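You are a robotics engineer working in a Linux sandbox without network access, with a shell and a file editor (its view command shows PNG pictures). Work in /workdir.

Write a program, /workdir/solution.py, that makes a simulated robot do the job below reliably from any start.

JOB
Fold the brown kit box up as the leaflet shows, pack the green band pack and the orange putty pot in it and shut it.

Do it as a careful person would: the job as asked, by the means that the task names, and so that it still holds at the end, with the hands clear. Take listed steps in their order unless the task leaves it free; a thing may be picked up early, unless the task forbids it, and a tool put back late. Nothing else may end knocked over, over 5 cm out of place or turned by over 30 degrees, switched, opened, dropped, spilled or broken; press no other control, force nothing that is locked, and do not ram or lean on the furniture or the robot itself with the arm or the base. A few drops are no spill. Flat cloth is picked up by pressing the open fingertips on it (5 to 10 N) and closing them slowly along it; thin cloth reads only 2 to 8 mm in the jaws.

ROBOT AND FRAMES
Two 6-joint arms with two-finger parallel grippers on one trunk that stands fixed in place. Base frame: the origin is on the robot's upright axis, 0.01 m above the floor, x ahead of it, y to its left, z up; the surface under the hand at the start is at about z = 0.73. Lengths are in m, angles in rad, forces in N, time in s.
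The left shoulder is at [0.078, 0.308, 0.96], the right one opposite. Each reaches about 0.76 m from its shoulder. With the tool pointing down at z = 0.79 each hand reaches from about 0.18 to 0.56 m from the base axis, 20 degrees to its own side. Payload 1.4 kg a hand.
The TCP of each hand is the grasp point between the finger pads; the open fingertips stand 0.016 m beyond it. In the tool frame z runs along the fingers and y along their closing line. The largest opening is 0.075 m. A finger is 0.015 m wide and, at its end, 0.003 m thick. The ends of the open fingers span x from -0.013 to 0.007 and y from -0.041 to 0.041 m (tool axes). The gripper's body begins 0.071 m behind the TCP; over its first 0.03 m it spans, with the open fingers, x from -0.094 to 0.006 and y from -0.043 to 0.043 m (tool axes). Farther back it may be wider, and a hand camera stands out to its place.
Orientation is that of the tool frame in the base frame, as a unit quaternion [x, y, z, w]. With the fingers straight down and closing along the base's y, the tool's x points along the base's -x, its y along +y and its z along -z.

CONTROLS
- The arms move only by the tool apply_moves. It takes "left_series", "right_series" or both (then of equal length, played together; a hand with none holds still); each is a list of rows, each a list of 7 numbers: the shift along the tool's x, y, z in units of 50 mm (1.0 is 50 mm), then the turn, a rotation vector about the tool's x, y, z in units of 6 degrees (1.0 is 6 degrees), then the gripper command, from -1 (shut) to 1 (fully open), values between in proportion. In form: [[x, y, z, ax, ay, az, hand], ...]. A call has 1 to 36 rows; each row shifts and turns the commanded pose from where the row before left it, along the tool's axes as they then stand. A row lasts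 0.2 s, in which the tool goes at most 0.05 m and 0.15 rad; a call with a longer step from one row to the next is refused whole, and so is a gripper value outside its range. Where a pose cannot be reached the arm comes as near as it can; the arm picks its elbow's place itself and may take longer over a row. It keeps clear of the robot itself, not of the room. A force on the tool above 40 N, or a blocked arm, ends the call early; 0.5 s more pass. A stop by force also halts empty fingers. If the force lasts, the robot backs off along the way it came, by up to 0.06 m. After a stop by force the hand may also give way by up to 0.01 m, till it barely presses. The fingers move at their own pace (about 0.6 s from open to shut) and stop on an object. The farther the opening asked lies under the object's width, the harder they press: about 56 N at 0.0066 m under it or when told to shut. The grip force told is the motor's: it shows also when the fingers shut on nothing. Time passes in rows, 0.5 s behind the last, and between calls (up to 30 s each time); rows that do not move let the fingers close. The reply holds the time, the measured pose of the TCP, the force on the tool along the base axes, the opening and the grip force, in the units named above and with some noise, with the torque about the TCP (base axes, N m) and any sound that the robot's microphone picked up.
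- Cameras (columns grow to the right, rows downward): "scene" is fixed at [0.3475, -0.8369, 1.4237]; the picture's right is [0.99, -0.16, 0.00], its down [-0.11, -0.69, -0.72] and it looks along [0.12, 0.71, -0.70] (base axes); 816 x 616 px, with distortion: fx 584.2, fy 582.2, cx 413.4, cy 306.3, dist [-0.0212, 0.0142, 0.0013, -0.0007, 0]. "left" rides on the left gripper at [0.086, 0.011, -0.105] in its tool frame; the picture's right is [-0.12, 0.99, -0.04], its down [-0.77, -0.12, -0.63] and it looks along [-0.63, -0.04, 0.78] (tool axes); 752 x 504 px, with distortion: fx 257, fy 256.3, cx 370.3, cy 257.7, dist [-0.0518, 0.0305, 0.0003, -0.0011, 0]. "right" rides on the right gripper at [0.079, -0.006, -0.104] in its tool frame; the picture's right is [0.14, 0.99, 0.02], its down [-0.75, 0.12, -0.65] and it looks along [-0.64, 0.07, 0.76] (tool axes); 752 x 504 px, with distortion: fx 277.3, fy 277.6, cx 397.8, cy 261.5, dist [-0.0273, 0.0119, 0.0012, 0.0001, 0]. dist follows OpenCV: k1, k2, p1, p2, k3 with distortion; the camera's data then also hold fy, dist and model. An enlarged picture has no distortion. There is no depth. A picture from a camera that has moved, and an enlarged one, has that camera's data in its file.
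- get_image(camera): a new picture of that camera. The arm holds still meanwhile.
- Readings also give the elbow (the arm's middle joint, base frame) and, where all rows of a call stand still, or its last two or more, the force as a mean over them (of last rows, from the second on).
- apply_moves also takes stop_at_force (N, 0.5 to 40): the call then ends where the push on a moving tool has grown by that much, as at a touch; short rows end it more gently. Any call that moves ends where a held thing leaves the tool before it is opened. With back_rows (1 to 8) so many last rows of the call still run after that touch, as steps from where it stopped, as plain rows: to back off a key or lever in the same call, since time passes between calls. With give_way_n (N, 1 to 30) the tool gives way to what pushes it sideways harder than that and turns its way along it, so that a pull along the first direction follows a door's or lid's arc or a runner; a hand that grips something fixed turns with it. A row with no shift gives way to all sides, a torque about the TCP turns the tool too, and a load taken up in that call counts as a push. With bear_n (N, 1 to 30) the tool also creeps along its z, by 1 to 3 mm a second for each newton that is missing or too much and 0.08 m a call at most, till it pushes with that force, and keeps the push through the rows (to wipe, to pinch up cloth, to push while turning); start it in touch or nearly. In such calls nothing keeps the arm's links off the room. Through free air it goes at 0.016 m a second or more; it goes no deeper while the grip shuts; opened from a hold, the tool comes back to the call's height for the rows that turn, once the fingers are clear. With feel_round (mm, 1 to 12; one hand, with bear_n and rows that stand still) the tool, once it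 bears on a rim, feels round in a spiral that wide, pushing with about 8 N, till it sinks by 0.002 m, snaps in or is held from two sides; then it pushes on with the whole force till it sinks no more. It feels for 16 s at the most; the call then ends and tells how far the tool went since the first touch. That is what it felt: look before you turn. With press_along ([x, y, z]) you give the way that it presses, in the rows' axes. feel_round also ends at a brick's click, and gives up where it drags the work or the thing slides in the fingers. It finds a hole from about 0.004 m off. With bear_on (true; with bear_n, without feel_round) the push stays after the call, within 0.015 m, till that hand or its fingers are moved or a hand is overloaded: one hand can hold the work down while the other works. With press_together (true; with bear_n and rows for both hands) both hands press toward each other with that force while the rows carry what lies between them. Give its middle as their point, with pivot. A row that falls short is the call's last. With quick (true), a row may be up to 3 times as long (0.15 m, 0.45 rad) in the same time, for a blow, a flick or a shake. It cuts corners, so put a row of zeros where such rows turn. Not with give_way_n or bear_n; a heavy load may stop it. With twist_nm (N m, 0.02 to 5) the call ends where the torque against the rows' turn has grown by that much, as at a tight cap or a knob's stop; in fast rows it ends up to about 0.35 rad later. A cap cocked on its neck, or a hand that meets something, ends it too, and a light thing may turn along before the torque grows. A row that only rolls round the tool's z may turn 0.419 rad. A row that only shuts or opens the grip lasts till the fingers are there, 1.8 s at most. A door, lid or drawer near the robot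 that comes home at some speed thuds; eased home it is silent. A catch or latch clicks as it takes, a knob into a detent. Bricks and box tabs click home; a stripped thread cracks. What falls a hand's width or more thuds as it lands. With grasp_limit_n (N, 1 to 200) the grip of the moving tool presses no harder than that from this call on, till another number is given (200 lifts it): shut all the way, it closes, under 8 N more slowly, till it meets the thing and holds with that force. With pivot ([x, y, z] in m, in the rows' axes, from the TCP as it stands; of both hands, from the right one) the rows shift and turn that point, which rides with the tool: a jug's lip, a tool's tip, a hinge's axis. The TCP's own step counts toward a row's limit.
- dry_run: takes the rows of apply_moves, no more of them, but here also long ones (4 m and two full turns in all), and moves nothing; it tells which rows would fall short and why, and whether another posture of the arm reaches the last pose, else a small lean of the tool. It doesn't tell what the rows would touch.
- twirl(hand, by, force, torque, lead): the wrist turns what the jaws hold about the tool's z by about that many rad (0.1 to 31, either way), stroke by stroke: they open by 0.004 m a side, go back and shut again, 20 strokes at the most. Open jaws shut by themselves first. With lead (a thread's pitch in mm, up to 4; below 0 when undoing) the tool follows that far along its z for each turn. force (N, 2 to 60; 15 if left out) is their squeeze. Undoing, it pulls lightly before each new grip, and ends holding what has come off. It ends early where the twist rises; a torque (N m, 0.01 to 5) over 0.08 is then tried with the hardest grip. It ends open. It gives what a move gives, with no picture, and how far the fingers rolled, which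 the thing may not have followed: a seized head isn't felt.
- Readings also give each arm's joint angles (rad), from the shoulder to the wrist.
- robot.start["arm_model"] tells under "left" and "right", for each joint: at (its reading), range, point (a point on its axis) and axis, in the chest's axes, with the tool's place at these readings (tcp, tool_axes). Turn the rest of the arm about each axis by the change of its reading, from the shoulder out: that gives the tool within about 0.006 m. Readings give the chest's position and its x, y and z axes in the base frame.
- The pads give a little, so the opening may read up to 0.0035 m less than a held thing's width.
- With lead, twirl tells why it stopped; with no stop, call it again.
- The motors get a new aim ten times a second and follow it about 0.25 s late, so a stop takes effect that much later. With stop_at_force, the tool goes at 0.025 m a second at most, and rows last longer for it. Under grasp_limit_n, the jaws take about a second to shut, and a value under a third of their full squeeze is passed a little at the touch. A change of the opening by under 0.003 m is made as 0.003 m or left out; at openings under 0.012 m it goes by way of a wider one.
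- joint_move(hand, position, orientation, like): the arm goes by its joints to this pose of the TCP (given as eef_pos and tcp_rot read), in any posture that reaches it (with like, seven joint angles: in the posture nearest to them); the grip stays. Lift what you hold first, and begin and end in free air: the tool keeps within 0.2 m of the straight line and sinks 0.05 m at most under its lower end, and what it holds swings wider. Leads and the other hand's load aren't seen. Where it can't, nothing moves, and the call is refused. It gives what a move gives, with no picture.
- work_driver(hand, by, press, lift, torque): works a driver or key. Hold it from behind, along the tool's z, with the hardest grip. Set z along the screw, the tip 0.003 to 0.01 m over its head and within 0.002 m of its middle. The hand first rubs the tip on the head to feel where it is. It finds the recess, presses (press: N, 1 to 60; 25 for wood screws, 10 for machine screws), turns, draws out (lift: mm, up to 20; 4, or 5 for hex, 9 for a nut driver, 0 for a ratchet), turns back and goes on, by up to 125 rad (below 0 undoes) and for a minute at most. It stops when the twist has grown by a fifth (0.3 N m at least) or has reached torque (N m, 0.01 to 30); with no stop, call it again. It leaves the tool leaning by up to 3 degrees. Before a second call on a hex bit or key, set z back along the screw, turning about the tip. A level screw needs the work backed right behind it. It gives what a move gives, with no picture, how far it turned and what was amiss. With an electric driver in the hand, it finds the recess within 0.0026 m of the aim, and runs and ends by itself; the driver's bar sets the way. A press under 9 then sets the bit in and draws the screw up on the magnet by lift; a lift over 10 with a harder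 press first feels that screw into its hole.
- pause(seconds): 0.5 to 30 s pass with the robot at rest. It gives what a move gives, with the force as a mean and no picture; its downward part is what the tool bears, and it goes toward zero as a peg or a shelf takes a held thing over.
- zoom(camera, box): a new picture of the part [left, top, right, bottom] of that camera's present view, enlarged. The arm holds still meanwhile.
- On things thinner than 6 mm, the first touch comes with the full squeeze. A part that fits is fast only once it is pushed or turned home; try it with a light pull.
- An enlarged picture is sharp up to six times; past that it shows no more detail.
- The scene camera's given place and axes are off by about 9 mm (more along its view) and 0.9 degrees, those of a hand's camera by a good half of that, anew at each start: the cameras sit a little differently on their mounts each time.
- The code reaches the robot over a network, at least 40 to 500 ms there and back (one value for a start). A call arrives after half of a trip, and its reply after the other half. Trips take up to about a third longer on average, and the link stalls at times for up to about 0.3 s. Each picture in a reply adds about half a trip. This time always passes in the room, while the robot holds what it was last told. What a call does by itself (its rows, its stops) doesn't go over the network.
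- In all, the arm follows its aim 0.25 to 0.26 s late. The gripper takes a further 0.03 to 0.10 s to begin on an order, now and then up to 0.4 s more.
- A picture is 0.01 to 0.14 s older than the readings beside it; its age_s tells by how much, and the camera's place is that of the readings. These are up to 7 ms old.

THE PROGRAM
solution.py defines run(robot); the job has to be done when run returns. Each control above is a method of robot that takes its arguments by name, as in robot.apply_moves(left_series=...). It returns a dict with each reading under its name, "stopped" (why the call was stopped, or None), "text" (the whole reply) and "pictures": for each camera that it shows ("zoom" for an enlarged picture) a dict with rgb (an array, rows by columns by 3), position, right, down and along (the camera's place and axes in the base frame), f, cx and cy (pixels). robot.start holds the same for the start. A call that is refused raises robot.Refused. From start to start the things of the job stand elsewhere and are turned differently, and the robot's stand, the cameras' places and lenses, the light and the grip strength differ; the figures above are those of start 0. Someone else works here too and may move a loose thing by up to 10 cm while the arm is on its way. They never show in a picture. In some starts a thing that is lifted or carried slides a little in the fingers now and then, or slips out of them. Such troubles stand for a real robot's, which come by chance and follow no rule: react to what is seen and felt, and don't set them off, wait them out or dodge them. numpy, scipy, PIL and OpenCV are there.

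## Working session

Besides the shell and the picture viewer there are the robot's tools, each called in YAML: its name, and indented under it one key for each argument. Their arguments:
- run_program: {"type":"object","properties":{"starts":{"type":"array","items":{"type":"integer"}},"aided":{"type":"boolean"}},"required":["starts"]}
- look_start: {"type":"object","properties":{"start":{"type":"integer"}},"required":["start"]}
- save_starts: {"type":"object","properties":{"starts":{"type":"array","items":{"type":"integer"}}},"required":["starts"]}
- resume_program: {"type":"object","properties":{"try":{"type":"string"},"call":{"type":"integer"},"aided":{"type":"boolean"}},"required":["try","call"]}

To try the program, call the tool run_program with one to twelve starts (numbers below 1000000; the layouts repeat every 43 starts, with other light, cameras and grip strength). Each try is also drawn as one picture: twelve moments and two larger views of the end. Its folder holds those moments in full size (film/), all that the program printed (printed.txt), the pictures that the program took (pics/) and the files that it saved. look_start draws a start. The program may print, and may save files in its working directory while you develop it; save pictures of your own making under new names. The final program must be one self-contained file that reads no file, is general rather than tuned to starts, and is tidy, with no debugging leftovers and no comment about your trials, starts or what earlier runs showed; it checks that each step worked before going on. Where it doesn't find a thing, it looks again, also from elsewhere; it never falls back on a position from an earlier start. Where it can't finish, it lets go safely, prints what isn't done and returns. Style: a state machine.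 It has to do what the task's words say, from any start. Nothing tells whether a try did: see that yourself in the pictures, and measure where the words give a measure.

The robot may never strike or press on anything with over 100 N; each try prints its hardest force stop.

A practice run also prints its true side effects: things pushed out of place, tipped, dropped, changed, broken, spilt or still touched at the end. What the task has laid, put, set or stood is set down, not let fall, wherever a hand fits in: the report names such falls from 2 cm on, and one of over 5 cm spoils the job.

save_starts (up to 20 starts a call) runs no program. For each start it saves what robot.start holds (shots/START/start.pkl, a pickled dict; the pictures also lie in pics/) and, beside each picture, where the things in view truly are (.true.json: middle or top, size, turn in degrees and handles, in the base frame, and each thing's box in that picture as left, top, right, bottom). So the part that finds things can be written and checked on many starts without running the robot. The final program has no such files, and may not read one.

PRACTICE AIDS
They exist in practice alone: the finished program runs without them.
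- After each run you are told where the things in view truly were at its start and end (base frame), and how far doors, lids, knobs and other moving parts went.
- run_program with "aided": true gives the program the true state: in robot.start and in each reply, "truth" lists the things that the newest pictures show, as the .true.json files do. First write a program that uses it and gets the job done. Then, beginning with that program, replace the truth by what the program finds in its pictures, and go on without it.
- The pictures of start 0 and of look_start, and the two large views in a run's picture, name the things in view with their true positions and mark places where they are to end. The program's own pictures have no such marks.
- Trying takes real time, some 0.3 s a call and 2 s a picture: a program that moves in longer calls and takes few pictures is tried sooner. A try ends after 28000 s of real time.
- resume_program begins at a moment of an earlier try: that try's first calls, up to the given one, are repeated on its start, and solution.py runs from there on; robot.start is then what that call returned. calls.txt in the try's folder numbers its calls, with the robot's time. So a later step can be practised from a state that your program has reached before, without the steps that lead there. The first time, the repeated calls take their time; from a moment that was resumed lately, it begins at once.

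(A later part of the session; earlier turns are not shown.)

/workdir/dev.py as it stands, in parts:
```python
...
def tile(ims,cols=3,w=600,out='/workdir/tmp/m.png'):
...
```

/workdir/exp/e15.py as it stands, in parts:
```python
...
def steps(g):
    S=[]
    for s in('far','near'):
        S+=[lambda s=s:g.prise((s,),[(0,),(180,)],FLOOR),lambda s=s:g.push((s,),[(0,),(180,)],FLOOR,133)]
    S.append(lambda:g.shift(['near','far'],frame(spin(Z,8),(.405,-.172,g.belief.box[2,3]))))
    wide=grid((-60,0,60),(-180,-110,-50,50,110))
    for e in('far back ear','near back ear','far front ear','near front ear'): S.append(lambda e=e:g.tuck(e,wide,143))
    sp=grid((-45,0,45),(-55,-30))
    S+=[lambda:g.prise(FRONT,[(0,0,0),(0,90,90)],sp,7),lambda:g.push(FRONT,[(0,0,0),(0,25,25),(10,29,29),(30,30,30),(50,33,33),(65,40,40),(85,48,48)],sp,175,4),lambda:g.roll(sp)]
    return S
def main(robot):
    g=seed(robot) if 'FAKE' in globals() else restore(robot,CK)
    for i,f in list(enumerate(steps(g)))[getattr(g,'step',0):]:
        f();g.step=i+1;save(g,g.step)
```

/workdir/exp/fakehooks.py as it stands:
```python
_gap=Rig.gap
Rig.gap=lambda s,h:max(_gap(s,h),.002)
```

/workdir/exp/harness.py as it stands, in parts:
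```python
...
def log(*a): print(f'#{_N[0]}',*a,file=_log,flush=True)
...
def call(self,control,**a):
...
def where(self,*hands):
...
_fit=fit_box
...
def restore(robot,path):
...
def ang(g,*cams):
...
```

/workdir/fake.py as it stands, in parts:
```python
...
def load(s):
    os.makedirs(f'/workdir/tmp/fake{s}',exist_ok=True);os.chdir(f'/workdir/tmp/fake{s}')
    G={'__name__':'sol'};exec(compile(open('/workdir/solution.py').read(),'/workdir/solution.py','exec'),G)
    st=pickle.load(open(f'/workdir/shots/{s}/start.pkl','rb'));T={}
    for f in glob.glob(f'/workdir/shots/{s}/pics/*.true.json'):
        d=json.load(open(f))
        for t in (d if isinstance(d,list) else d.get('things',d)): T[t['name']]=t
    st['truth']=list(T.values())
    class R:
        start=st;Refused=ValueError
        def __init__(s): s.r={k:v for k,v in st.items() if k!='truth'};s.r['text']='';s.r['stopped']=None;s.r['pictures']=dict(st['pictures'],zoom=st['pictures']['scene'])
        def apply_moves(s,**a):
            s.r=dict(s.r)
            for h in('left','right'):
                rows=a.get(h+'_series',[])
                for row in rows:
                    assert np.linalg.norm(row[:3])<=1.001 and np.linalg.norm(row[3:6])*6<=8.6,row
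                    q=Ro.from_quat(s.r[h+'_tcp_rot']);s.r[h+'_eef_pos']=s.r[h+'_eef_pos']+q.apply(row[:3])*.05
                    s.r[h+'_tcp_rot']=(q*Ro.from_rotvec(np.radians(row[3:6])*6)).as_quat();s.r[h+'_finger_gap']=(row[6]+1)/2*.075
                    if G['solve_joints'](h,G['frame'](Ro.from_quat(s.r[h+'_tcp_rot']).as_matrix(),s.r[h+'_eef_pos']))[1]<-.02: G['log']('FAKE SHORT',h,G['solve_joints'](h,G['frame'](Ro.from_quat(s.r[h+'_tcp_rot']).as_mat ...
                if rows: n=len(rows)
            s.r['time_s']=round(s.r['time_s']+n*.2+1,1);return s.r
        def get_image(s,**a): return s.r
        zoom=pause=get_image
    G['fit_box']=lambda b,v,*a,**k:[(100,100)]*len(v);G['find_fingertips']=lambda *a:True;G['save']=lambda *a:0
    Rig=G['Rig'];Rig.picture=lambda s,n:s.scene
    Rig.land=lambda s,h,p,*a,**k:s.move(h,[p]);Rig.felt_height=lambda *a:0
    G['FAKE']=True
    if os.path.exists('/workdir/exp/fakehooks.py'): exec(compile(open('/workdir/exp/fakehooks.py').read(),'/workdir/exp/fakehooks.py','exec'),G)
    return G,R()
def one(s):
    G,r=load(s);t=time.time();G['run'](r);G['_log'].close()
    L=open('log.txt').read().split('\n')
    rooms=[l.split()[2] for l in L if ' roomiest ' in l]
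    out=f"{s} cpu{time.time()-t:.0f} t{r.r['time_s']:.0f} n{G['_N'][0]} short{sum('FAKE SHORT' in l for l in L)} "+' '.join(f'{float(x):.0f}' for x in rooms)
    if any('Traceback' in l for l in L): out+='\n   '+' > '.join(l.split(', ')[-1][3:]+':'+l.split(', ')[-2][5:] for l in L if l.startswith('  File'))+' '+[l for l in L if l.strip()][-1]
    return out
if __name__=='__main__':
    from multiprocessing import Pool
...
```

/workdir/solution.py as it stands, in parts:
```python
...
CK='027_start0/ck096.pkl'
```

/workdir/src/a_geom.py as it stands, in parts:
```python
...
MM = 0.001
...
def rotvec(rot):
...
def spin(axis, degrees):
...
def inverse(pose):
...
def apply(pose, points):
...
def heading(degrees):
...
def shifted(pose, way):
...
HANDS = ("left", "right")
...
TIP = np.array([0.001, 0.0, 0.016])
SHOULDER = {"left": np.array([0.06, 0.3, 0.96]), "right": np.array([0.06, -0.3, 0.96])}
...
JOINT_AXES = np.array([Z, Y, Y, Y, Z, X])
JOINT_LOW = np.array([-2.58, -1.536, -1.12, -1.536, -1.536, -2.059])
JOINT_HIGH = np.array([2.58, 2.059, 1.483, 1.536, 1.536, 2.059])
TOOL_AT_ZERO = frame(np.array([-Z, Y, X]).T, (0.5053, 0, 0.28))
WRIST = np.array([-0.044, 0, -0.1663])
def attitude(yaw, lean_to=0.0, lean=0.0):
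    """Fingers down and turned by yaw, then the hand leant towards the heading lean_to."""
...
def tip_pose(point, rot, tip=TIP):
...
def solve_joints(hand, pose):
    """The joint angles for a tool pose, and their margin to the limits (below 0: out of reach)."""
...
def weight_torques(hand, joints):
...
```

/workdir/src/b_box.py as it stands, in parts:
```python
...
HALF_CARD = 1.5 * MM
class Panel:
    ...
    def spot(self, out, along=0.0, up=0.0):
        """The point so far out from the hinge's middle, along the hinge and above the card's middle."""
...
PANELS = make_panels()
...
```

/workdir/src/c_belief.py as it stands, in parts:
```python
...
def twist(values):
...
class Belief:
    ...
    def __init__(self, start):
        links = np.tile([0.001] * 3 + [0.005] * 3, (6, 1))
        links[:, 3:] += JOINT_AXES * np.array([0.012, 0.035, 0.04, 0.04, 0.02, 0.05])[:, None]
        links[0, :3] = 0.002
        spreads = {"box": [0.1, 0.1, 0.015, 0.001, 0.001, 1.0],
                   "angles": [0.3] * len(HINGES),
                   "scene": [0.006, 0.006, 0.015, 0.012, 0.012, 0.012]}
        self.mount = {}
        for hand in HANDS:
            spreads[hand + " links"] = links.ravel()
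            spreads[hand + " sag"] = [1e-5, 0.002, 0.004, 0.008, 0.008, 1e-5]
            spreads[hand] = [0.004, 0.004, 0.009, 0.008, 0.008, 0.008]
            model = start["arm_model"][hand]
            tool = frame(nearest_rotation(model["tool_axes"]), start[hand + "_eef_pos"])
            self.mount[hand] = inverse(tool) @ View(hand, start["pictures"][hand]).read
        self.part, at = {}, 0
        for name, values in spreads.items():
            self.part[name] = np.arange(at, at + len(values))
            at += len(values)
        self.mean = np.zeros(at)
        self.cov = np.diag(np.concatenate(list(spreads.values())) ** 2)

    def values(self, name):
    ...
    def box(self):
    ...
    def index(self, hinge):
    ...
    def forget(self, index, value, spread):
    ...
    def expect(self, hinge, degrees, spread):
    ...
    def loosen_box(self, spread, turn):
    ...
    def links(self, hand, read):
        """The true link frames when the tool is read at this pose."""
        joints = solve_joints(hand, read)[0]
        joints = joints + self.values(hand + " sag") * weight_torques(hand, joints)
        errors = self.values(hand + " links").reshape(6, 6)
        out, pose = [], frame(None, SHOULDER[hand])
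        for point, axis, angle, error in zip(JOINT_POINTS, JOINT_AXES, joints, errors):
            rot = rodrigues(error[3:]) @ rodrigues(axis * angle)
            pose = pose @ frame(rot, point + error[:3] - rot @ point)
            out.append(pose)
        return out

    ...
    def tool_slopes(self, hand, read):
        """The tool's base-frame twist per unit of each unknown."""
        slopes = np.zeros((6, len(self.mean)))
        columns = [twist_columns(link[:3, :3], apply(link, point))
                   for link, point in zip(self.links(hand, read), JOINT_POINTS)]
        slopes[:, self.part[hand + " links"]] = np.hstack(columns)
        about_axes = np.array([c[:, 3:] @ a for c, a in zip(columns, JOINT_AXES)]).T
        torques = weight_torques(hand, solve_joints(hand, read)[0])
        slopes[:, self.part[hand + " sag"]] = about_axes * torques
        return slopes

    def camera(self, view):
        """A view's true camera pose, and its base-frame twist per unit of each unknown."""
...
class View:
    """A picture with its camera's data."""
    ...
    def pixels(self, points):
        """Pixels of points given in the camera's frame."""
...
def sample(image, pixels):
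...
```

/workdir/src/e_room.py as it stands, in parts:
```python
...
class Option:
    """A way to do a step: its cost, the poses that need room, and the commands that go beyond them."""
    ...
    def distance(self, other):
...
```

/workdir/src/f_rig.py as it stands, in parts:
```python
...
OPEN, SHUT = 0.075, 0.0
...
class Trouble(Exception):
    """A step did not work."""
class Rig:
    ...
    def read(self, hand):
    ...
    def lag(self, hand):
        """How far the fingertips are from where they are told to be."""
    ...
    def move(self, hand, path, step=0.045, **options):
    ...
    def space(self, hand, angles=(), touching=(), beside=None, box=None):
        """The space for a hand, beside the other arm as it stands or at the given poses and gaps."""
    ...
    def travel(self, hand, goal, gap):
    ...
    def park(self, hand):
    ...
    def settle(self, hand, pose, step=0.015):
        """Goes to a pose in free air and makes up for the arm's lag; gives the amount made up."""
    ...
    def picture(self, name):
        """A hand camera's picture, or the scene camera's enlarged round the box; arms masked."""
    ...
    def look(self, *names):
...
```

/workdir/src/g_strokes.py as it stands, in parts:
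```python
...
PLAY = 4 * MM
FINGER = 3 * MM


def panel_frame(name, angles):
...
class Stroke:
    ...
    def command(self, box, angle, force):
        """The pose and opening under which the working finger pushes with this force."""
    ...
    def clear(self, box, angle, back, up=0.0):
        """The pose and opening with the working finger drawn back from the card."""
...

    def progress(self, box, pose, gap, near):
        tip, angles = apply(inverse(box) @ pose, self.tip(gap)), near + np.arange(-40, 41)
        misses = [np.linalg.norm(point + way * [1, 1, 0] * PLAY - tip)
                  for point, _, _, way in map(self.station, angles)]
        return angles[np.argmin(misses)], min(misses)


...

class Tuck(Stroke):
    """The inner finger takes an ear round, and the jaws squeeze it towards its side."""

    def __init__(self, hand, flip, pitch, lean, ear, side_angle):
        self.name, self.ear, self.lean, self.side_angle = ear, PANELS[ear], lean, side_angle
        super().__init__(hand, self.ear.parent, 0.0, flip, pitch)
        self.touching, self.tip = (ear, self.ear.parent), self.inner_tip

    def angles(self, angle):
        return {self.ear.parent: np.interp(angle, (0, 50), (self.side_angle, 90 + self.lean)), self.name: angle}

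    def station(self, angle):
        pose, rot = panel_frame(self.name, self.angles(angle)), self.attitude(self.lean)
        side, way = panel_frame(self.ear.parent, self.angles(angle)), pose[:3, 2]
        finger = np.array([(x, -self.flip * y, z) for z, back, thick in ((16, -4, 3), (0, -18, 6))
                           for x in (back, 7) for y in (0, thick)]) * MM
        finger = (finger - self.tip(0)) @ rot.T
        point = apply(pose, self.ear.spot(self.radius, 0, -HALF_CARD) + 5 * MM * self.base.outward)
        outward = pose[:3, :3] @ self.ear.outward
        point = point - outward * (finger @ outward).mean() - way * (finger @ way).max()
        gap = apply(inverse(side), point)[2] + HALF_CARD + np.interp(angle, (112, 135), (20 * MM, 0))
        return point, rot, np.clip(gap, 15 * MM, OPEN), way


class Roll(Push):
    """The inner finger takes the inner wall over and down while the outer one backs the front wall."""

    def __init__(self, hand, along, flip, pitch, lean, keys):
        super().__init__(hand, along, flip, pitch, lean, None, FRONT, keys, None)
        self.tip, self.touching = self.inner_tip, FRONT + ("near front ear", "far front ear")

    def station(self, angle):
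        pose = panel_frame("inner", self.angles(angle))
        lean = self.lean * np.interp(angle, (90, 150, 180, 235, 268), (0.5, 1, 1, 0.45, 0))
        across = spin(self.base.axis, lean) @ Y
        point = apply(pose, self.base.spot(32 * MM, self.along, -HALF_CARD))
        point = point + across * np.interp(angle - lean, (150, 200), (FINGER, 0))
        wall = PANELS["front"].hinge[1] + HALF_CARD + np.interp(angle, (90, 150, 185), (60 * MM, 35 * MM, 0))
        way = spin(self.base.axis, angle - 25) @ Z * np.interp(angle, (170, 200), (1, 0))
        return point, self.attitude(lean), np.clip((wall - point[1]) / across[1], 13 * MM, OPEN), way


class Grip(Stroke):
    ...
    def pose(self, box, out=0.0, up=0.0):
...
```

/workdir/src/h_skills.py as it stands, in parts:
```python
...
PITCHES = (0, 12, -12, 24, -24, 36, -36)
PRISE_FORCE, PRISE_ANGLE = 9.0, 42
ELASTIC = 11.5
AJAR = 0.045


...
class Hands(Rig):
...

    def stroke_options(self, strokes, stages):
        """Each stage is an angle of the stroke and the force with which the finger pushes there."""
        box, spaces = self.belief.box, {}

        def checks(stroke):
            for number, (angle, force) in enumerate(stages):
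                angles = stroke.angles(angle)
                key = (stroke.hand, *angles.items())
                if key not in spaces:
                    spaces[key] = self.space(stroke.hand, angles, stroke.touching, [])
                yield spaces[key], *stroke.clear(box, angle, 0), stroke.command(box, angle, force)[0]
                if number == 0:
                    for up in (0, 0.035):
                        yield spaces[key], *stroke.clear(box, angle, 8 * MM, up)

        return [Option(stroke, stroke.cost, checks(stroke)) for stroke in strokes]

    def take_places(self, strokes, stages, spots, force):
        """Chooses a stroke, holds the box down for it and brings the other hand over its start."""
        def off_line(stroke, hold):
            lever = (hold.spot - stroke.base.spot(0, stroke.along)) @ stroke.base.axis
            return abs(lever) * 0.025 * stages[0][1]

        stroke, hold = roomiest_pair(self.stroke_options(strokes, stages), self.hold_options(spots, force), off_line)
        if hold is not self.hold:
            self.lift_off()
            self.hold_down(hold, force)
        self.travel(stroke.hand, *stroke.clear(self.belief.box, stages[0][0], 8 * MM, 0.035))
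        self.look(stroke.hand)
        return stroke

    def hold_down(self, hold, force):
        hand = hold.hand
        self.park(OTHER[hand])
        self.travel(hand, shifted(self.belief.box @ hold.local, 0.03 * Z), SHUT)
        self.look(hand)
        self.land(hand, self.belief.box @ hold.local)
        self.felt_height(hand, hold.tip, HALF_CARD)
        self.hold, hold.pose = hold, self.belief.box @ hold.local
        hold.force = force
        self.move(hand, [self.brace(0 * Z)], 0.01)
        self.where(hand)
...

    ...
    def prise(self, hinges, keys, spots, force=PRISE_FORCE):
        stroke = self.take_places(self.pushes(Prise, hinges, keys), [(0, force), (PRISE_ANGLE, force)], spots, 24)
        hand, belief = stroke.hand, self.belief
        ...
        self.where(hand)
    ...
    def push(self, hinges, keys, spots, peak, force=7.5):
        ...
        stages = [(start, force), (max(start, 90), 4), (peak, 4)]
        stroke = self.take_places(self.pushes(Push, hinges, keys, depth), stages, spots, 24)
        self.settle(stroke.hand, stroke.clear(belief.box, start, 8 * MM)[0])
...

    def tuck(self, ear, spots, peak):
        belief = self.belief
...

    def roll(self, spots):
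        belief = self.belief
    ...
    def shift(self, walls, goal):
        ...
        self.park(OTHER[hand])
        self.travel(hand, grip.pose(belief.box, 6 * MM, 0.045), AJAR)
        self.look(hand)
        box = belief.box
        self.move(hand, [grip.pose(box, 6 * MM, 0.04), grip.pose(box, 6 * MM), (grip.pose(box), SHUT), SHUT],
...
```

View /workdir/tmp/m.png

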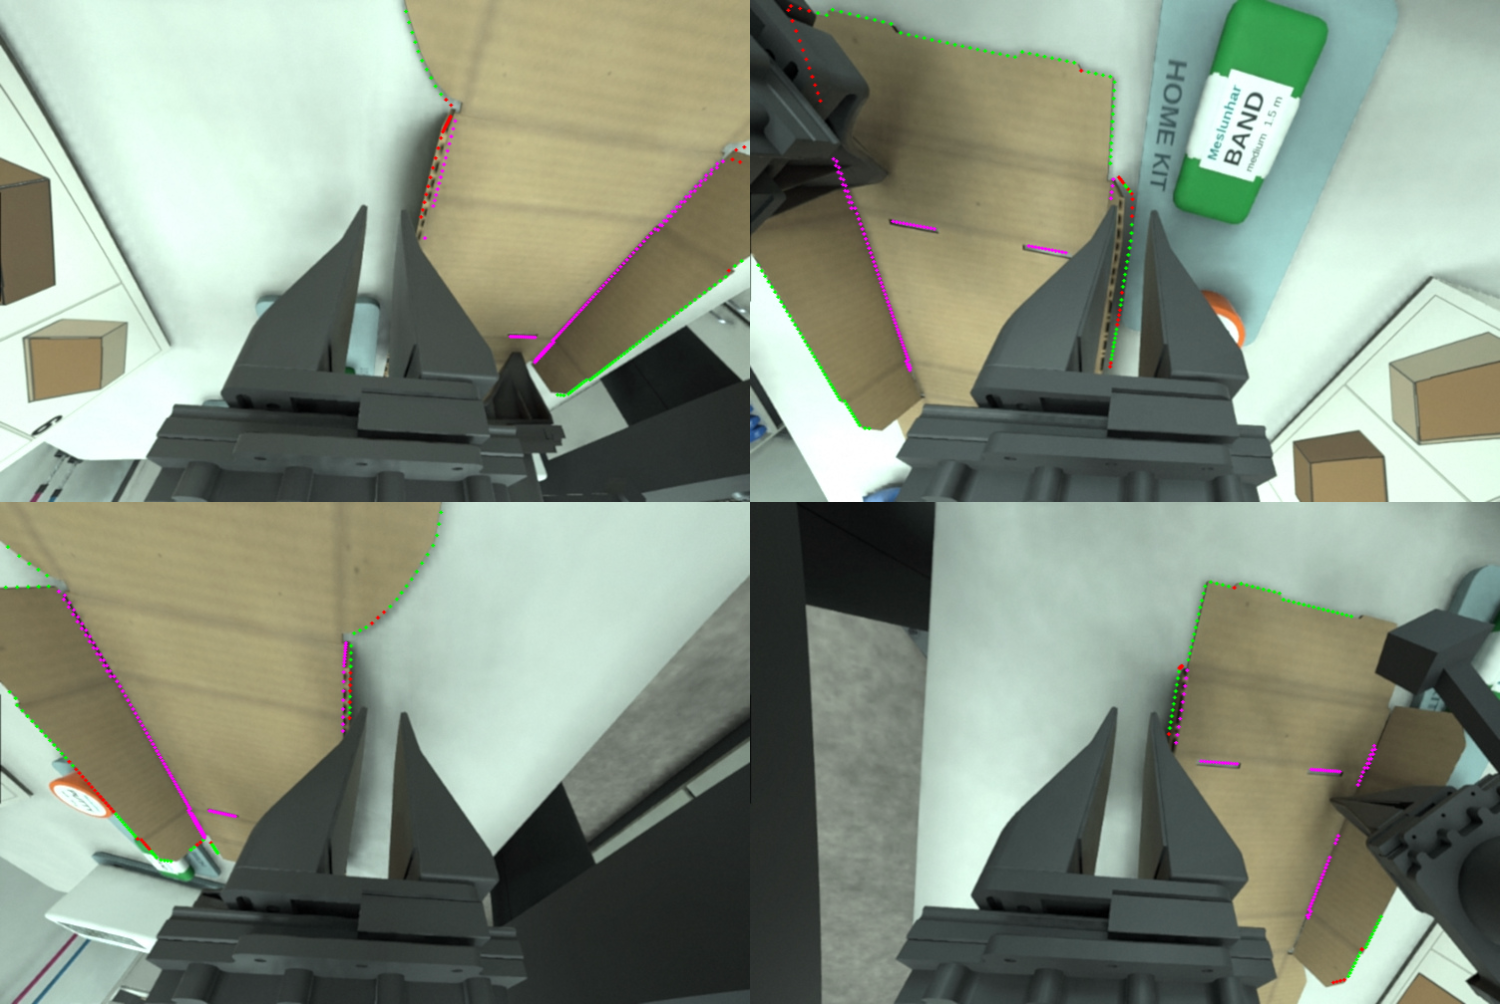

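```bash
cd /workdir && cat > exp/e16.py <<'E'
def main(robot):
    g=restore(robot,CK);g.park('left');h='right'
    def shot(tag):
        b0=copy.deepcopy(g.belief);v=g.picture(h);T=dict(_T);b=g.belief
        for k,s in zip(range(6),(.012,.012,.006,.03,.03,.03)): b.forget(k,b.mean[k],s)
        (m,t),=_fit(b,[v],10);rel=inverse(b.box)@b.camera(v)[0];g.belief=b0
        true=b0.box@rel@inverse(b0.mount[h]@twist(b0.values(h)));p=g.pose(h)
        log(tag,round(m/t,2),'q',np.degrees(solve_joints(h,g.read(h))[0]).round(0),'d',(apply(true,TIP)-apply(p,TIP))*1000,np.degrees(rotvec(true[:3,:3]@p[:3,:3].T)),'lag',g.lag(h)*1000,'M',np.array(g.reply[h+'_torque'])*10)
    P=lambda r,yaw,z=.07,lean=0:tip_pose(SHOULDER[h]*[1,1,0]+heading(25)*r+(g.table+z)*Z,attitude(yaw,205,lean))
    for yaw in(-75,25):
        g.travel(h,P(.3,yaw),.02)
        for r in(.3,.36,.42,.46,.48,.42,.36): g.move(h,[P(r-.04*(yaw>0),yaw)]);shot(f'y{yaw} r{r}')
    for lean in(10,20,10,0,-10,-20,-10,0): g.move(h,[P(.33,25,.07,lean)]);shot(f'lean{lean}')
E
./mk exp/e16.py 016_start0/ck015.pkl
```

```text
(no output)
```

resume_program:
  try: "016_start0"
  call: 15
  aided: true

```text
start 0: the program ran to its end; ended at 78 s after 46 calls; force stops 0; side effects: none; picture: runs/029_start0/film.png
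truly, at the start (base frame, m): brown kit box middle [0.387, -0.178, 0.732], turned -168.0 degrees; green band pack middle [0.556, 0.026, 0.749], turned 94.0 degrees; brown kit box inside top [0.388, -0.18, 0.733], turned -168.0 degrees; orange putty pot middle [0.591, -0.101, 0.752], turned 96.0 degrees; blue lead middle [0.452, 0.393, 0.743]; brown kit box right side middle [0.272, -0.202, 0.732], turned to -0.0 degrees (shut 90.0, open 0.0); red lead middle [0.452, 0.361, 0.743]; brown kit box back wall middle [0.409, -0.284, 0.732], turned to 0.0 degrees (shut 90.0, open 0.0); brown kit box right back ear middle [0.294, -0.307, 0.732], turned to -0.0 degrees (shut 90.0, open 0.0); black lead middle [0.453, 0.33, 0.743]; brown kit box front wall middle [0.366, -0.072, 0.732], turned to 0.1 degrees (shut 90.0, open 0.0); brown kit box right front ear middle [0.25, -0.097, 0.732], turned to 0.1 degrees (shut 90.0, open 0.0); blue plug middle [0.223, 0.39, 0.747], turned 90.0 degrees; red plug middle [0.224, 0.359, 0.747], turned -88.0 degrees; yellow lead middle [0.453, 0.299, 0.743]; brown kit box wall top middle [0.36, -0.043, 0.732], turned to 0.0 degrees (shut 90.0, open 0.0)
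truly, at the end (base frame, m): brown kit box middle [0.387, -0.178, 0.732], turned -168.0 degrees; green band pack middle [0.556, 0.026, 0.749], turned 94.0 degrees; brown kit box inside top [0.388, -0.18, 0.733], turned -168.0 degrees; orange putty pot middle [0.591, -0.101, 0.752], turned 96.0 degrees; brown kit box front wall middle [0.366, -0.072, 0.732], turned to 0.1 degrees (shut 90.0, open 0.0); brown kit box right side middle [0.272, -0.202, 0.732], turned to -0.0 degrees (shut 90.0, open 0.0); brown kit box wall top middle [0.36, -0.043, 0.732], turned to 0.0 degrees (shut 90.0, open 0.0); brown kit box back wall middle [0.409, -0.284, 0.732], turned to 0.0 degrees (shut 90.0, open 0.0); brown kit box left side middle [0.503, -0.154, 0.732], turned to -0.0 degrees (shut 90.0, open 0.0); brown kit box right front ear middle [0.25, -0.097, 0.732], turned to 0.1 degrees (shut 90.0, open 0.0); brown kit box inner wall middle [0.354, -0.014, 0.732], turned to 0.0 degrees (shut 90.0, open 0.0); brown kit box left front ear middle [0.481, -0.049, 0.732], turned to 0.0 degrees (shut 90.0, open 0.0); brown kit box right back ear middle [0.294, -0.307, 0.732], turned to -0.0 degrees (shut 90.0, open 0.0); brown kit box left back ear middle [0.525, -0.26, 0.732], turned to -0.0 degrees (shut 90.0, open 0.0); brown kit box lid middle [0.43, -0.385, 0.732], turned to 0.4 degrees (shut 90.0, open 0.0); kit goods board middle [0.57, -0.02, 0.735], turned -80.0 degrees
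truly, parts that move: brown kit box right side turns from 90 (shut) to 0 (open) degrees: -0 at the start, -0 to -0 on the way, -0 at the end; brown kit box back wall turns from 90 (shut) to 0 (open) degrees: 0 at the start, 0 to 0 on the way, 0 at the end; brown kit box right back ear turns from 90 (shut) to 0 (open) degrees: -0 at the start, -0 to -0 on the way, -0 at the end; brown kit box front wall turns from 90 (shut) to 0 (open) degrees: 0.1 at the start, 0.1 to 0.1 on the way, 0.1 at the end; brown kit box right front ear turns from 90 (shut) to 0 (open) degrees: 0.1 at the start, 0.1 to 0.1 on the way, 0.1 at the end; brown kit box wall top turns from 90 (shut) to 0 (open) degrees: 0 at the start, 0 to 0 on the way, 0 at the end; brown kit box left side turns from 90 (shut) to 0 (open) degrees: -0 at the start, -0 to -0 on the way, -0 at the end; brown kit box left front ear turns from 90 (shut) to 0 (open) degrees: 0 at the start, 0 to 0 on the way, 0 at the end
```

```bash
cd /workdir && ./L
```

```text
/workdir/runs/029_start0
#18 y-75 r0.3 0.97 q [17 17 35 35 -1 91] d [1.9 -2.1 -0.9] [-0.2 -0.4 0.1] lag [-1.7 -0.6 -2.4] M [-0.6 -0.1 0]
#20 y-75 r0.36 1.0 q [18 27 19 39 -1 92] d [1.4 -2.4 0.6] [-0.4 -0.2 -0.3] lag [5.3 1 0.4] M [-0.6 -0.2 0.6]
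#22 y-75 r0.42 1.0 q [19 38 1 46 -0 93] d [-1 -2.1 0.4] [-0.4 0.2 -0.4] lag [3.8 0.7 0.9] M [-0.3 -0.5 0.9]
#24 y-75 r0.46 0.97 q [20 46 -14 52 -0 94] d [-2.2 -1.1 0.2] [-0.5 0.1 -0.2] lag [5.9 1.4 2.1] M [-0.3 -0.1 0.5]
#26 y-75 r0.48 1.0 q [20 52 -24 57 -0 94] d [-3.7 -1.8 1.1] [-0.4 0.1 -0.3] lag [5.8 0.8 1.8] M [-0.7 -0.2 0.4]
#28 y-75 r0.42 1.0 q [19 39 -1 50 -0 94] d [-1.8 -0.2 0.5] [-0.1 -0.7 -0.1] lag [-4.1 -1.5 -1.9] M [-0.6 0 -0.2]
#30 y-75 r0.36 1.0 q [18 28 17 42 -0 93] d [0.3 -1.1 -0.4] [-0 -0.5 -0.1] lag [-0.2 -1.4 -1.7] M [-0.6 0 -0.3]
#33 y25 r0.3 0.99 q [25 18 32 37 -0 0] d [3.6 0.4 -1.3] [0.1 -0.6 -0.3] lag [-4.3 -2.6 1.1] M [-0.1 0.3 -0.3]
#35 y25 r0.36 0.99 q [25 28 17 40 -0 -0] d [2.3 0.2 0.1] [0 -0.1 -0.4] lag [2 0.5 1.5] M [0 -0.6 -0.5]
#37 y25 r0.42 0.99 q [25 40 -3 48 -0 -0] d [0.2 1.2 0.5] [-0 0 -0.4] lag [6.1 0.5 0.6] M [-0.2 -0.3 -0.2]
#39 y25 r0.46 1.0 q [26 49 -18 54 -0 -0] d [-2.5 1.1 0.6] [-0.2 0.2 -0.5] lag [5 2.4 -0.2] M [0.1 0 0]
#41 y25 r0.48 1.0 q [26 54 -29 59 -0 -0] d [-2.3 1.1 1.2] [0.1 0 -0.4] lag [4 2 0.1] M [0 -0.4 0.5]
#43 y25 r0.42 0.98 q [25 41 -4 51 -0 -0] d [0.5 2.9 -0.6] [0.1 -0.2 -0] lag [-5.9 -3.4 0.1] M [0 0.4 0.4]
#45 y25 r0.36 0.99 q [26 29 15 43 -0 -0] d [2.2 1.9 -0.8] [0.2 -0.2 -0] lag [-5.1 -1.6 -0.1] M [-0.3 -0.1 -0.1]
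#47 lean10 0.99 q [25 22 25 31 -0 -0] d [2.7 3 -1.3] [0.4 -0.7 -0.1] lag [-6.7 -3.5 -1] M [-0.5 0.1 0.1]
#49 lean20 0.99 q [25 15 37 16 -0 0] d [3.4 2.9 -0.7] [0.6 -0.5 -0.1] lag [-7.1 -3.8 -3.9] M [-0.3 0.2 -0.1]
#51 lean10 1.0 q [25 22 26 26 0 -0] d [0.5 1.2 -0.2] [0.1 0.1 -0.2] lag [6.2 2.7 0.4] M [-0.2 -0.4 -0.1]
#53 lean0 1.0 q [25 30 14 40 0 -0] d [-0.2 -0.1 0.4] [-0.1 0.2 -0.4] lag [5.5 3.3 -0.4] M [0.4 -0.2 0.4]
#55 lean-10 0.99 q [25 40 -0 54 0 -0] d [1.3 0.6 0.8] [-0.2 0 -0.3] lag [5 3 -1.9] M [0.2 -0.2 -0.2]
#57 lean-20 0.97 q [25 50 -14 69 0 -1] d [2.3 1.1 0.2] [-0.3 -0.2 -0.3] lag [1.4 1.4 -1.1] M [0.7 0.2 -0.1]
#59 lean-10 0.99 q [25 41 -1 58 0 -1] d [3.9 2.1 -1.5] [0.1 -0.6 -0.2] lag [-6.5 -2.8 -0.5] M [-0.3 0.3 -0.2]
#61 lean0 1.0 q [25 31 13 44 0 -0] d [3.2 2.8 -1.2] [0.3 -0.4 -0.1] lag [-6.5 -3.4 -1.6] M [0.3 0.3 -0.1]
```

```bash
cd /workdir && cat > ed.py <<'E'
def sub(f,a,b,n=1):
    p='/workdir/'+(f if '/' in f else __import__('glob').glob(f'/workdir/src/{f}_*.py')[0][9:]);s=open(p).read()
    assert s.count(a)>=1 and (n==0 or s.count(a)==n),(f,s.count(a),a[:60]);open(p,'w').write(s.replace(a,b))
def span(f,a,z,b):
    """replace from the start of a up to (not including) z"""
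    p='/workdir/'+(f if '/' in f else __import__('glob').glob(f'/workdir/src/{f}_*.py')[0][9:]);s=open(p).read()
    assert s.count(a)==1,(f,s.count(a),a[:60]);i=s.index(a);j=s.index(z,i+1) if z else len(s);open(p,'w').write(s[:i]+b+s[j:])
E
python3 - <<'E'
from ed import *
sub('c','''            spreads[hand] = [0.004''','''            spreads[hand + " gain"] = [0.008, 0.012, 0.015, 0.012, 0.012, 0.008]
            spreads[hand] = [0.004''')
sub('c','''        joints = joints + self.values(hand + " sag") * weight_torques(hand, joints)
''','''        joints = (joints + self.values(hand + " sag") * weight_torques(hand, joints)
                  + self.values(hand + " gain") * (joints - JOINT_USUAL))
''')
sub('c','''        torques = weight_torques(hand, solve_joints(hand, read)[0])
        slopes[:, self.part[hand + " sag"]] = about_axes * torques
''','''        joints = solve_joints(hand, read)[0]
        slopes[:, self.part[hand + " sag"]] = about_axes * weight_torques(hand, joints)
        slopes[:, self.part[hand + " gain"]] = about_axes * (joints - JOINT_USUAL)
''')
sub('a','''TOOL_AT_ZERO = frame''','''JOINT_USUAL = np.array([0, 0.5, 0.2, 0.7, 0, 0])
TOOL_AT_ZERO = frame''')
sub('a','-1.536, -1.12,','-1.536, -1.0,')
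span('g','class Tuck(Stroke):','class Roll(Push):','''class Twist(Stroke):
    """The jaws hold an ear by its faces and turn it about its upright hinge."""

    def __init__(self, hand, flip, pitch, ear, side_angle):
        self.name, self.ear, self.side_angle = ear, PANELS[ear], side_angle
        super().__init__(hand, self.ear.parent, 0.0, flip, pitch)
        self.touching = (ear, self.ear.parent)
        self.out = 42 * MM if self.upright[:, 0] @ self.ear.outward > 0 else 32 * MM

    def angles(self, angle):
        return {self.ear.parent: 86, self.name: angle}

    def pose(self, box, angle, side_angle=86, up=0.0):
        ear = panel_frame(self.name, {self.ear.parent: side_angle, self.name: angle})
        turn = panel_frame(self.name, self.angles(angle)) @ inverse(panel_frame(self.name, {self.ear.parent: 90}))
        point = apply(ear, self.ear.spot(self.out) + 2 * MM * self.base.outward)
        return box @ tip_pose(point + up * Z, turn[:3, :3] @ self.upright)

    def stands(self, box, stages):
        start, peak, rest = stages
        for angle in np.linspace(peak, start, 5):
            yield self.angles(angle), self.pose(box, angle), 2 * HALF_CARD
        for angle, up in itertools.product((start, rest), (0, 0.04)):
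            yield ({self.name: angle}, self.pose(box, angle, self.side_angle, up), AJAR)

    def hover(self, box, stages):
        return self.pose(box, stages[0], self.side_angle, 0.04), AJAR


''')
sub('g','''    def progress(self''','''    def stands(self, box, stages):
        """For stages of angle and force: the folds, pose and opening, and any command beyond the pose."""
        for angle, force in stages:
            yield self.angles(angle), *self.clear(box, angle, 0), self.command(box, angle, force)[0]
        yield self.angles(stages[0][0]), *self.clear(box, stages[0][0], 8 * MM)
        yield self.angles(stages[0][0]), *self.hover(box, stages)

    def hover(self, box, stages):
        return self.clear(box, stages[0][0], 8 * MM, 0.035)

    def progress(self''')
sub('g','FINGER = 3 * MM\n','FINGER = 3 * MM\nAJAR = 0.04\n')
sub('h','AJAR = 0.045\n','')
span('h','    def stroke_options(','    def take_places','''    def stroke_options(self, strokes, stages):
        box, spaces = self.belief.box, {}

        def checks(stroke):
            for angles, *stand in stroke.stands(box, stages):
                key = (stroke.hand, *angles.items())
                if key not in spaces:
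                    spaces[key] = self.space(stroke.hand, angles, stroke.touching, [])
                yield spaces[key], *stand

        return [Option(stroke, stroke.cost, checks(stroke)) for stroke in strokes]

    def home_in(self, hand, place):
        """Brings a hand to a place that is given relative to the box, and looks till it is there."""
        for _ in range(3):
            pose, gap = place(self.belief.box)
            self.travel(hand, pose, gap)
            self.look(hand)
            if np.linalg.norm(apply(place(self.belief.box)[0], TIP) - apply(pose, TIP)) < 6 * MM:
                return
        raise Trouble("the hand does not find its place over the box")

''')
sub('h','''        self.travel(stroke.hand, *stroke.clear(self.belief.box, stages[0][0], 8 * MM, 0.035))
        self.look(stroke.hand)
''','''        self.home_in(stroke.hand, lambda box: stroke.hover(box, stages))
''')
sub('h','''    def take_places(self, strokes, stages, spots, force):''','''    def take_places(self, strokes, stages, spots, force, push=0.0):''')
sub('h','0.025 * stages[0][1]','0.025 * push')
sub('h','(PRISE_ANGLE, force)], spots, 24)','(PRISE_ANGLE, force)], spots, 24, force)')
sub('h','depth), stages, spots, 24)','depth), stages, spots, 24, force)')
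sub('h','''        self.travel(hand, shifted(self.belief.box @ hold.local, 0.03 * Z), SHUT)
        self.look(hand)
''','''        self.home_in(hand, lambda box: (shifted(box @ hold.local, 0.03 * Z), SHUT))
''')
sub('h','''        self.travel(hand, grip.pose(belief.box, 6 * MM, 0.045), AJAR)
        self.look(hand)
''','''        self.home_in(hand, lambda box: (grip.pose(box, 6 * MM, 0.045), AJAR))
''')
span('h','    def tuck(','    def roll(','''    def twist(self, ear, spots, peak):
        belief, side = self.belief, PANELS[ear].parent
        start, rest = belief.angles[ear], (peak - ELASTIC) * self.keep
        strokes = [Twist(*choice, ear, belief.angles[side])
                   for choice in itertools.product(HANDS, (1, -1), PITCHES[:5])]
        stroke = self.take_places(strokes, (start, peak, rest), spots, 15)
        hand, box = stroke.hand, belief.box
        self.settle(hand, stroke.pose(box, start, stroke.side_angle))
        self.move(hand, [(stroke.pose(box, start), SHUT), SHUT, SHUT], 0.015, grasp_limit_n=30)
        self.where(hand);ang(self,hand)
        self.move(hand, [stroke.pose(box, angle) for angle in np.linspace(start, peak, 20)], 0.02)
        self.call("pause", seconds=4)
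        self.where(hand);ang(self,hand)
        self.move(hand, [stroke.pose(box, angle) for angle in np.linspace(peak, rest, 8)]
                  + [(stroke.pose(box, rest, stroke.side_angle, up), AJAR) for up in (0, 0, 0.045)], 0.02)
        belief.loosen_box(5 * MM, 4)
        belief.expect(ear, rest, 8)
        belief.expect(side, belief.angles[side], 3)
        self.look(hand)

''')
sub('exp/e15.py',"g.tuck(e,wide,143)","g.twist(e,wide,148)")
sub('exp/e15.py',"(.405,-.172,","(.375,-.165,")
sub('exp/e15.py',"if 'FAKE' in globals() else","if 'FAKE' in globals() or not CK else")
E
./mk exp/e15.py && python3 fake.py 0 && grep roomiest tmp/fake0/log.txt | cut -c1-200 | tail -12
```

```text
0 cpu32 t271 n103 short0 -4 -8 -5 -0 -0 -0 -18 -27 -28 -34 0 -14 -19
   run:1487 > main:1516 > <lambda>:1509 > twist:1347 > take_places:1235 > roomiest_pair:822 sol.Trouble: the hands have no room for the next step
#5 roomiest -0.5
#6 roomiest -0.5
#7 roomiest -0.5
#8 roomiest -18.0 Prise right far along 0.03 flip 1 pitch 0 lean -7 gap 0.075 Hold left [-45.   0.   0.] lean [ 7.7 36. ] x [0.7 0.5]
#21 roomiest -26.6 Push right far along -0.03 flip 1 pitch 12 lean -7 gap 0.04 Hold left [-45.  50.   0.] lean [ 7.7 36. ] x [0.7 0.5]
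#38 roomiest -27.9 Prise right near along -0.03 flip -1 pitch -24 lean -7 gap 0.075 Hold left [45.  0.  0.] lean [-20.1  30.9] x [-0.6  0.5]
#51 roomiest -33.9 Push right near along 0.0 flip -1 pitch -24 lean -7 gap 0.04 Hold left [ 0. 50.  0.] lean [ 5.2 24.6] x [-0.7  0.7]
#69 roomiest 0.0
#75 roomiest -14.5 Twist right far along 0.0 flip -1 pitch 0 lean  gap  Hold left [  0. 110.   0.] lean [-15.1  20.1] x [-1. -0.]
#89 roomiest -19.4 Twist right near along 0.0 flip -1 pitch 0 lean  gap  Hold left [  0. 110.   0.] lean [-7.2  9.5] x [-1. -0.]
    stroke, hold = roomiest_pair(self.stroke_options(strokes, stages), self.hold_options(spots, force), off_line)
  File "/workdir/solution.py", line 822, in roomiest_pair
```

```bash
cd /workdir && python3 - <<'E'
from ed import *
span('g','class Twist(Stroke):','class Roll(Push):','''class Twist(Stroke):
    """The jaws hold an ear by its faces and turn it about its upright hinge."""

    def __init__(self, hand, flip, pitch, skew, ear, angles):
        self.name, self.ear, self.side = ear, PANELS[ear], PANELS[ear].parent
        super().__init__(hand, self.side, 0.0, flip, pitch)
        self.touching, self.side_angle = (ear, self.side), angles[self.side]
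        self.start, self.first = angles[ear], angles[ear] + skew
        self.out = 42 * MM if self.upright[:, 0] @ self.ear.outward > 0 else 32 * MM
        self.cost += skew * 0.3 * MM
        self.text += f" skew {skew}"

    def attitude(self, angle):
        turn = panel_frame(self.name, {self.side: 86, self.name: angle})[:3, :3]
        return turn @ spin(self.base.axis, -90) @ self.upright

    def pose(self, box, angle, side_angle=86, up=0.0, turn=None):
        ear = panel_frame(self.name, {self.side: side_angle, self.name: angle})
        point = apply(ear, self.ear.spot(self.out) + 2 * MM * self.base.outward)
        return box @ tip_pose(point + up * Z, self.attitude(angle if turn is None else turn))

    def stands(self, box, stages):
        peak, rest = stages
        for angle in np.linspace(peak, self.first, 5):
            yield {self.side: 86, self.name: angle}, self.pose(box, angle), 2 * HALF_CARD
        for (angle, turn), up in itertools.product(((self.start, self.first), (rest, rest)), (0, 0.04)):
            yield {self.name: angle}, self.pose(box, angle, self.side_angle, up, turn), AJAR

    def hover(self, box, stages, up=0.04):
        return self.pose(box, self.start, self.side_angle, up, self.first), AJAR


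''')
sub('h','''        start, rest = belief.angles[ear], (peak - ELASTIC) * self.keep
        strokes = [Twist(*choice, ear, belief.angles[side])
                   for choice in itertools.product(HANDS, (1, -1), PITCHES[:5])]
        stroke = self.take_places(strokes, (start, peak, rest), spots, 15)
        hand, box = stroke.hand, belief.box
        self.settle(hand, stroke.pose(box, start, stroke.side_angle))
''','''        rest = (peak - ELASTIC) * self.keep
        strokes = [Twist(*choice, ear, belief.angles)
                   for choice in itertools.product(HANDS, (1, -1), PITCHES[:5], (0, 15, 30))]
        stroke = self.take_places(strokes, (peak, rest), spots, 15)
        hand, box, start = stroke.hand, belief.box, stroke.first
        self.settle(hand, stroke.hover(box, None, 0)[0])
''')
E
./mk exp/e15.py && python3 fake.py 0 && grep roomiest tmp/fake0/log.txt | cut -c1-200 | tail -7
```

```text
0 cpu28 t271 n103 short0 -4 -8 -5 -0 -0 -0 -18 -27 -28 -34 0 -14 -19
   run:1490 > main:1519 > <lambda>:1512 > twist:1350 > take_places:1238 > roomiest_pair:822 sol.Trouble: the hands have no room for the next step
#38 roomiest -27.9 Prise right near along -0.03 flip -1 pitch -24 lean -7 gap 0.075 Hold left [45.  0.  0.] lean [-20.1  30.9] x [-0.6  0.5]
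#51 roomiest -33.9 Push right near along 0.0 flip -1 pitch -24 lean -7 gap 0.04 Hold left [ 0. 50.  0.] lean [ 5.2 24.6] x [-0.7  0.7]
#69 roomiest 0.0
#75 roomiest -14.5 Twist right far along 0.0 flip -1 pitch 0 skew 0 lean  gap  Hold left [  0. 110.   0.] lean [-15.1  20.1] x [-1. -0.]
#89 roomiest -19.4 Twist right near along 0.0 flip -1 pitch 0 skew 0 lean  gap  Hold left [  0. 110.   0.] lean [-7.2  9.5] x [-1. -0.]
    stroke, hold = roomiest_pair(self.stroke_options(strokes, stages), self.hold_options(spots, force), off_line)
  File "/workdir/solution.py", line 822, in roomiest_pair
```

```bash
cd /workdir && cat >> exp/fakehooks.py <<'E'
_rp=roomiest_pair
def roomiest_pair(A,B,c):
    try: return _rp(A,B,c)
    except Trouble:
        A=[o for o in A if o.score>-1];B=[o for o in B if o.score>-1]
        log('WHY',[(h,sum(o.result.hand==h for o in A),sum(o.result.hand==h for o in B)) for h in HANDS])
        P=sorted([(a.distance(b),i,j) for i,a in enumerate(A[:40]) for j,b in enumerate(B) if a.result.hand!=b.result.hand])[::-1]
        for d,i,j in P[:2]: log('WHY',round(d*1000),A[i].result,B[j].result)
        raise
E
sed -i 's|^    return out$|    return out+"".join("\\n   "+l for l in L if " WHY " in l)|' fake.py; python3 fake.py 0
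```

```text
0 cpu36 t271 n103 short0 -4 -8 -5 -0 -0 -0 -18 -27 -28 -34 0 -14 -19
   run:1490 > main:1519 > <lambda>:1512 > twist:1350 > take_places:1238 > roomiest_pair:5 > roomiest_pair:822 sol.Trouble: the hands have no room for the next step
   #103 WHY [('left', 0, 110), ('right', 3, 415)]
   #103 WHY -3 Twist right far along 0.0 flip 1 pitch 0 skew 15 lean  gap  Hold left [-60.  50.   0.] lean [-15.1  20.1] x [0.  0.9]
   #103 WHY -3 Twist right far along 0.0 flip 1 pitch 0 skew 0 lean  gap  Hold left [-60.  50.   0.] lean [-15.1  20.1] x [0.  0.9]
```

```bash
cd /workdir && cat > tmp/top.py <<'E'
import sys;sys.path.insert(0,'/workdir')
from dev import *
def truth(s):
    T={}
    for f in glob.glob(f'/workdir/shots/{s}/pics/*.true.json'):
        d=json.load(open(f))
        for t in (d if isinstance(d,list) else d.get('things',d)): T[t['name']]=t
    return T
if __name__=='__main__':
    ims=[]
    for s in range(20):
        st=pickle.load(open(f'/workdir/shots/{s}/start.pkl','rb'));T=truth(s);z=T['brown kit box']['centre'][2]
        v=View('scene',st['pictures']['scene'])
        P=np.stack(list(np.meshgrid(np.arange(.1,.85,.0025),np.arange(.5,-.75,-.0025))),-1);P=np.dstack([P,np.full(P.shape[:2],z)])
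        im=sample(v.rgb,v.pixels(apply(inverse(v.read),P)))[...,::-1].copy()
        for x in(.2,.4,.6):
            for y in(-.6,-.4,-.2,0,.2): cv2.drawMarker(im,(int((x-.1)*400),int((.5-y)*400)),(0,0,255),0,7)
        cv2.putText(im,str(s),(4,20),0,.7,(0,255,255),2);ims.append(im)
    tile(ims,7,270)
    for n,t in truth(0).items():
        if 'kit box' not in n and 'lead' not in n and 'plug' not in n: print(n,{k:v for k,v in t.items() if k in('centre','size','top','yaw')})
E
python3 tmp/top.py
```

```text
green band pack {'centre': [0.556, 0.026, 0.749], 'size': [0.1, 0.046, 0.018], 'yaw': 94.0}
orange putty pot {'centre': [0.591, -0.101, 0.752], 'size': [0.056, 0.056, 0.024], 'yaw': 96.0}
```

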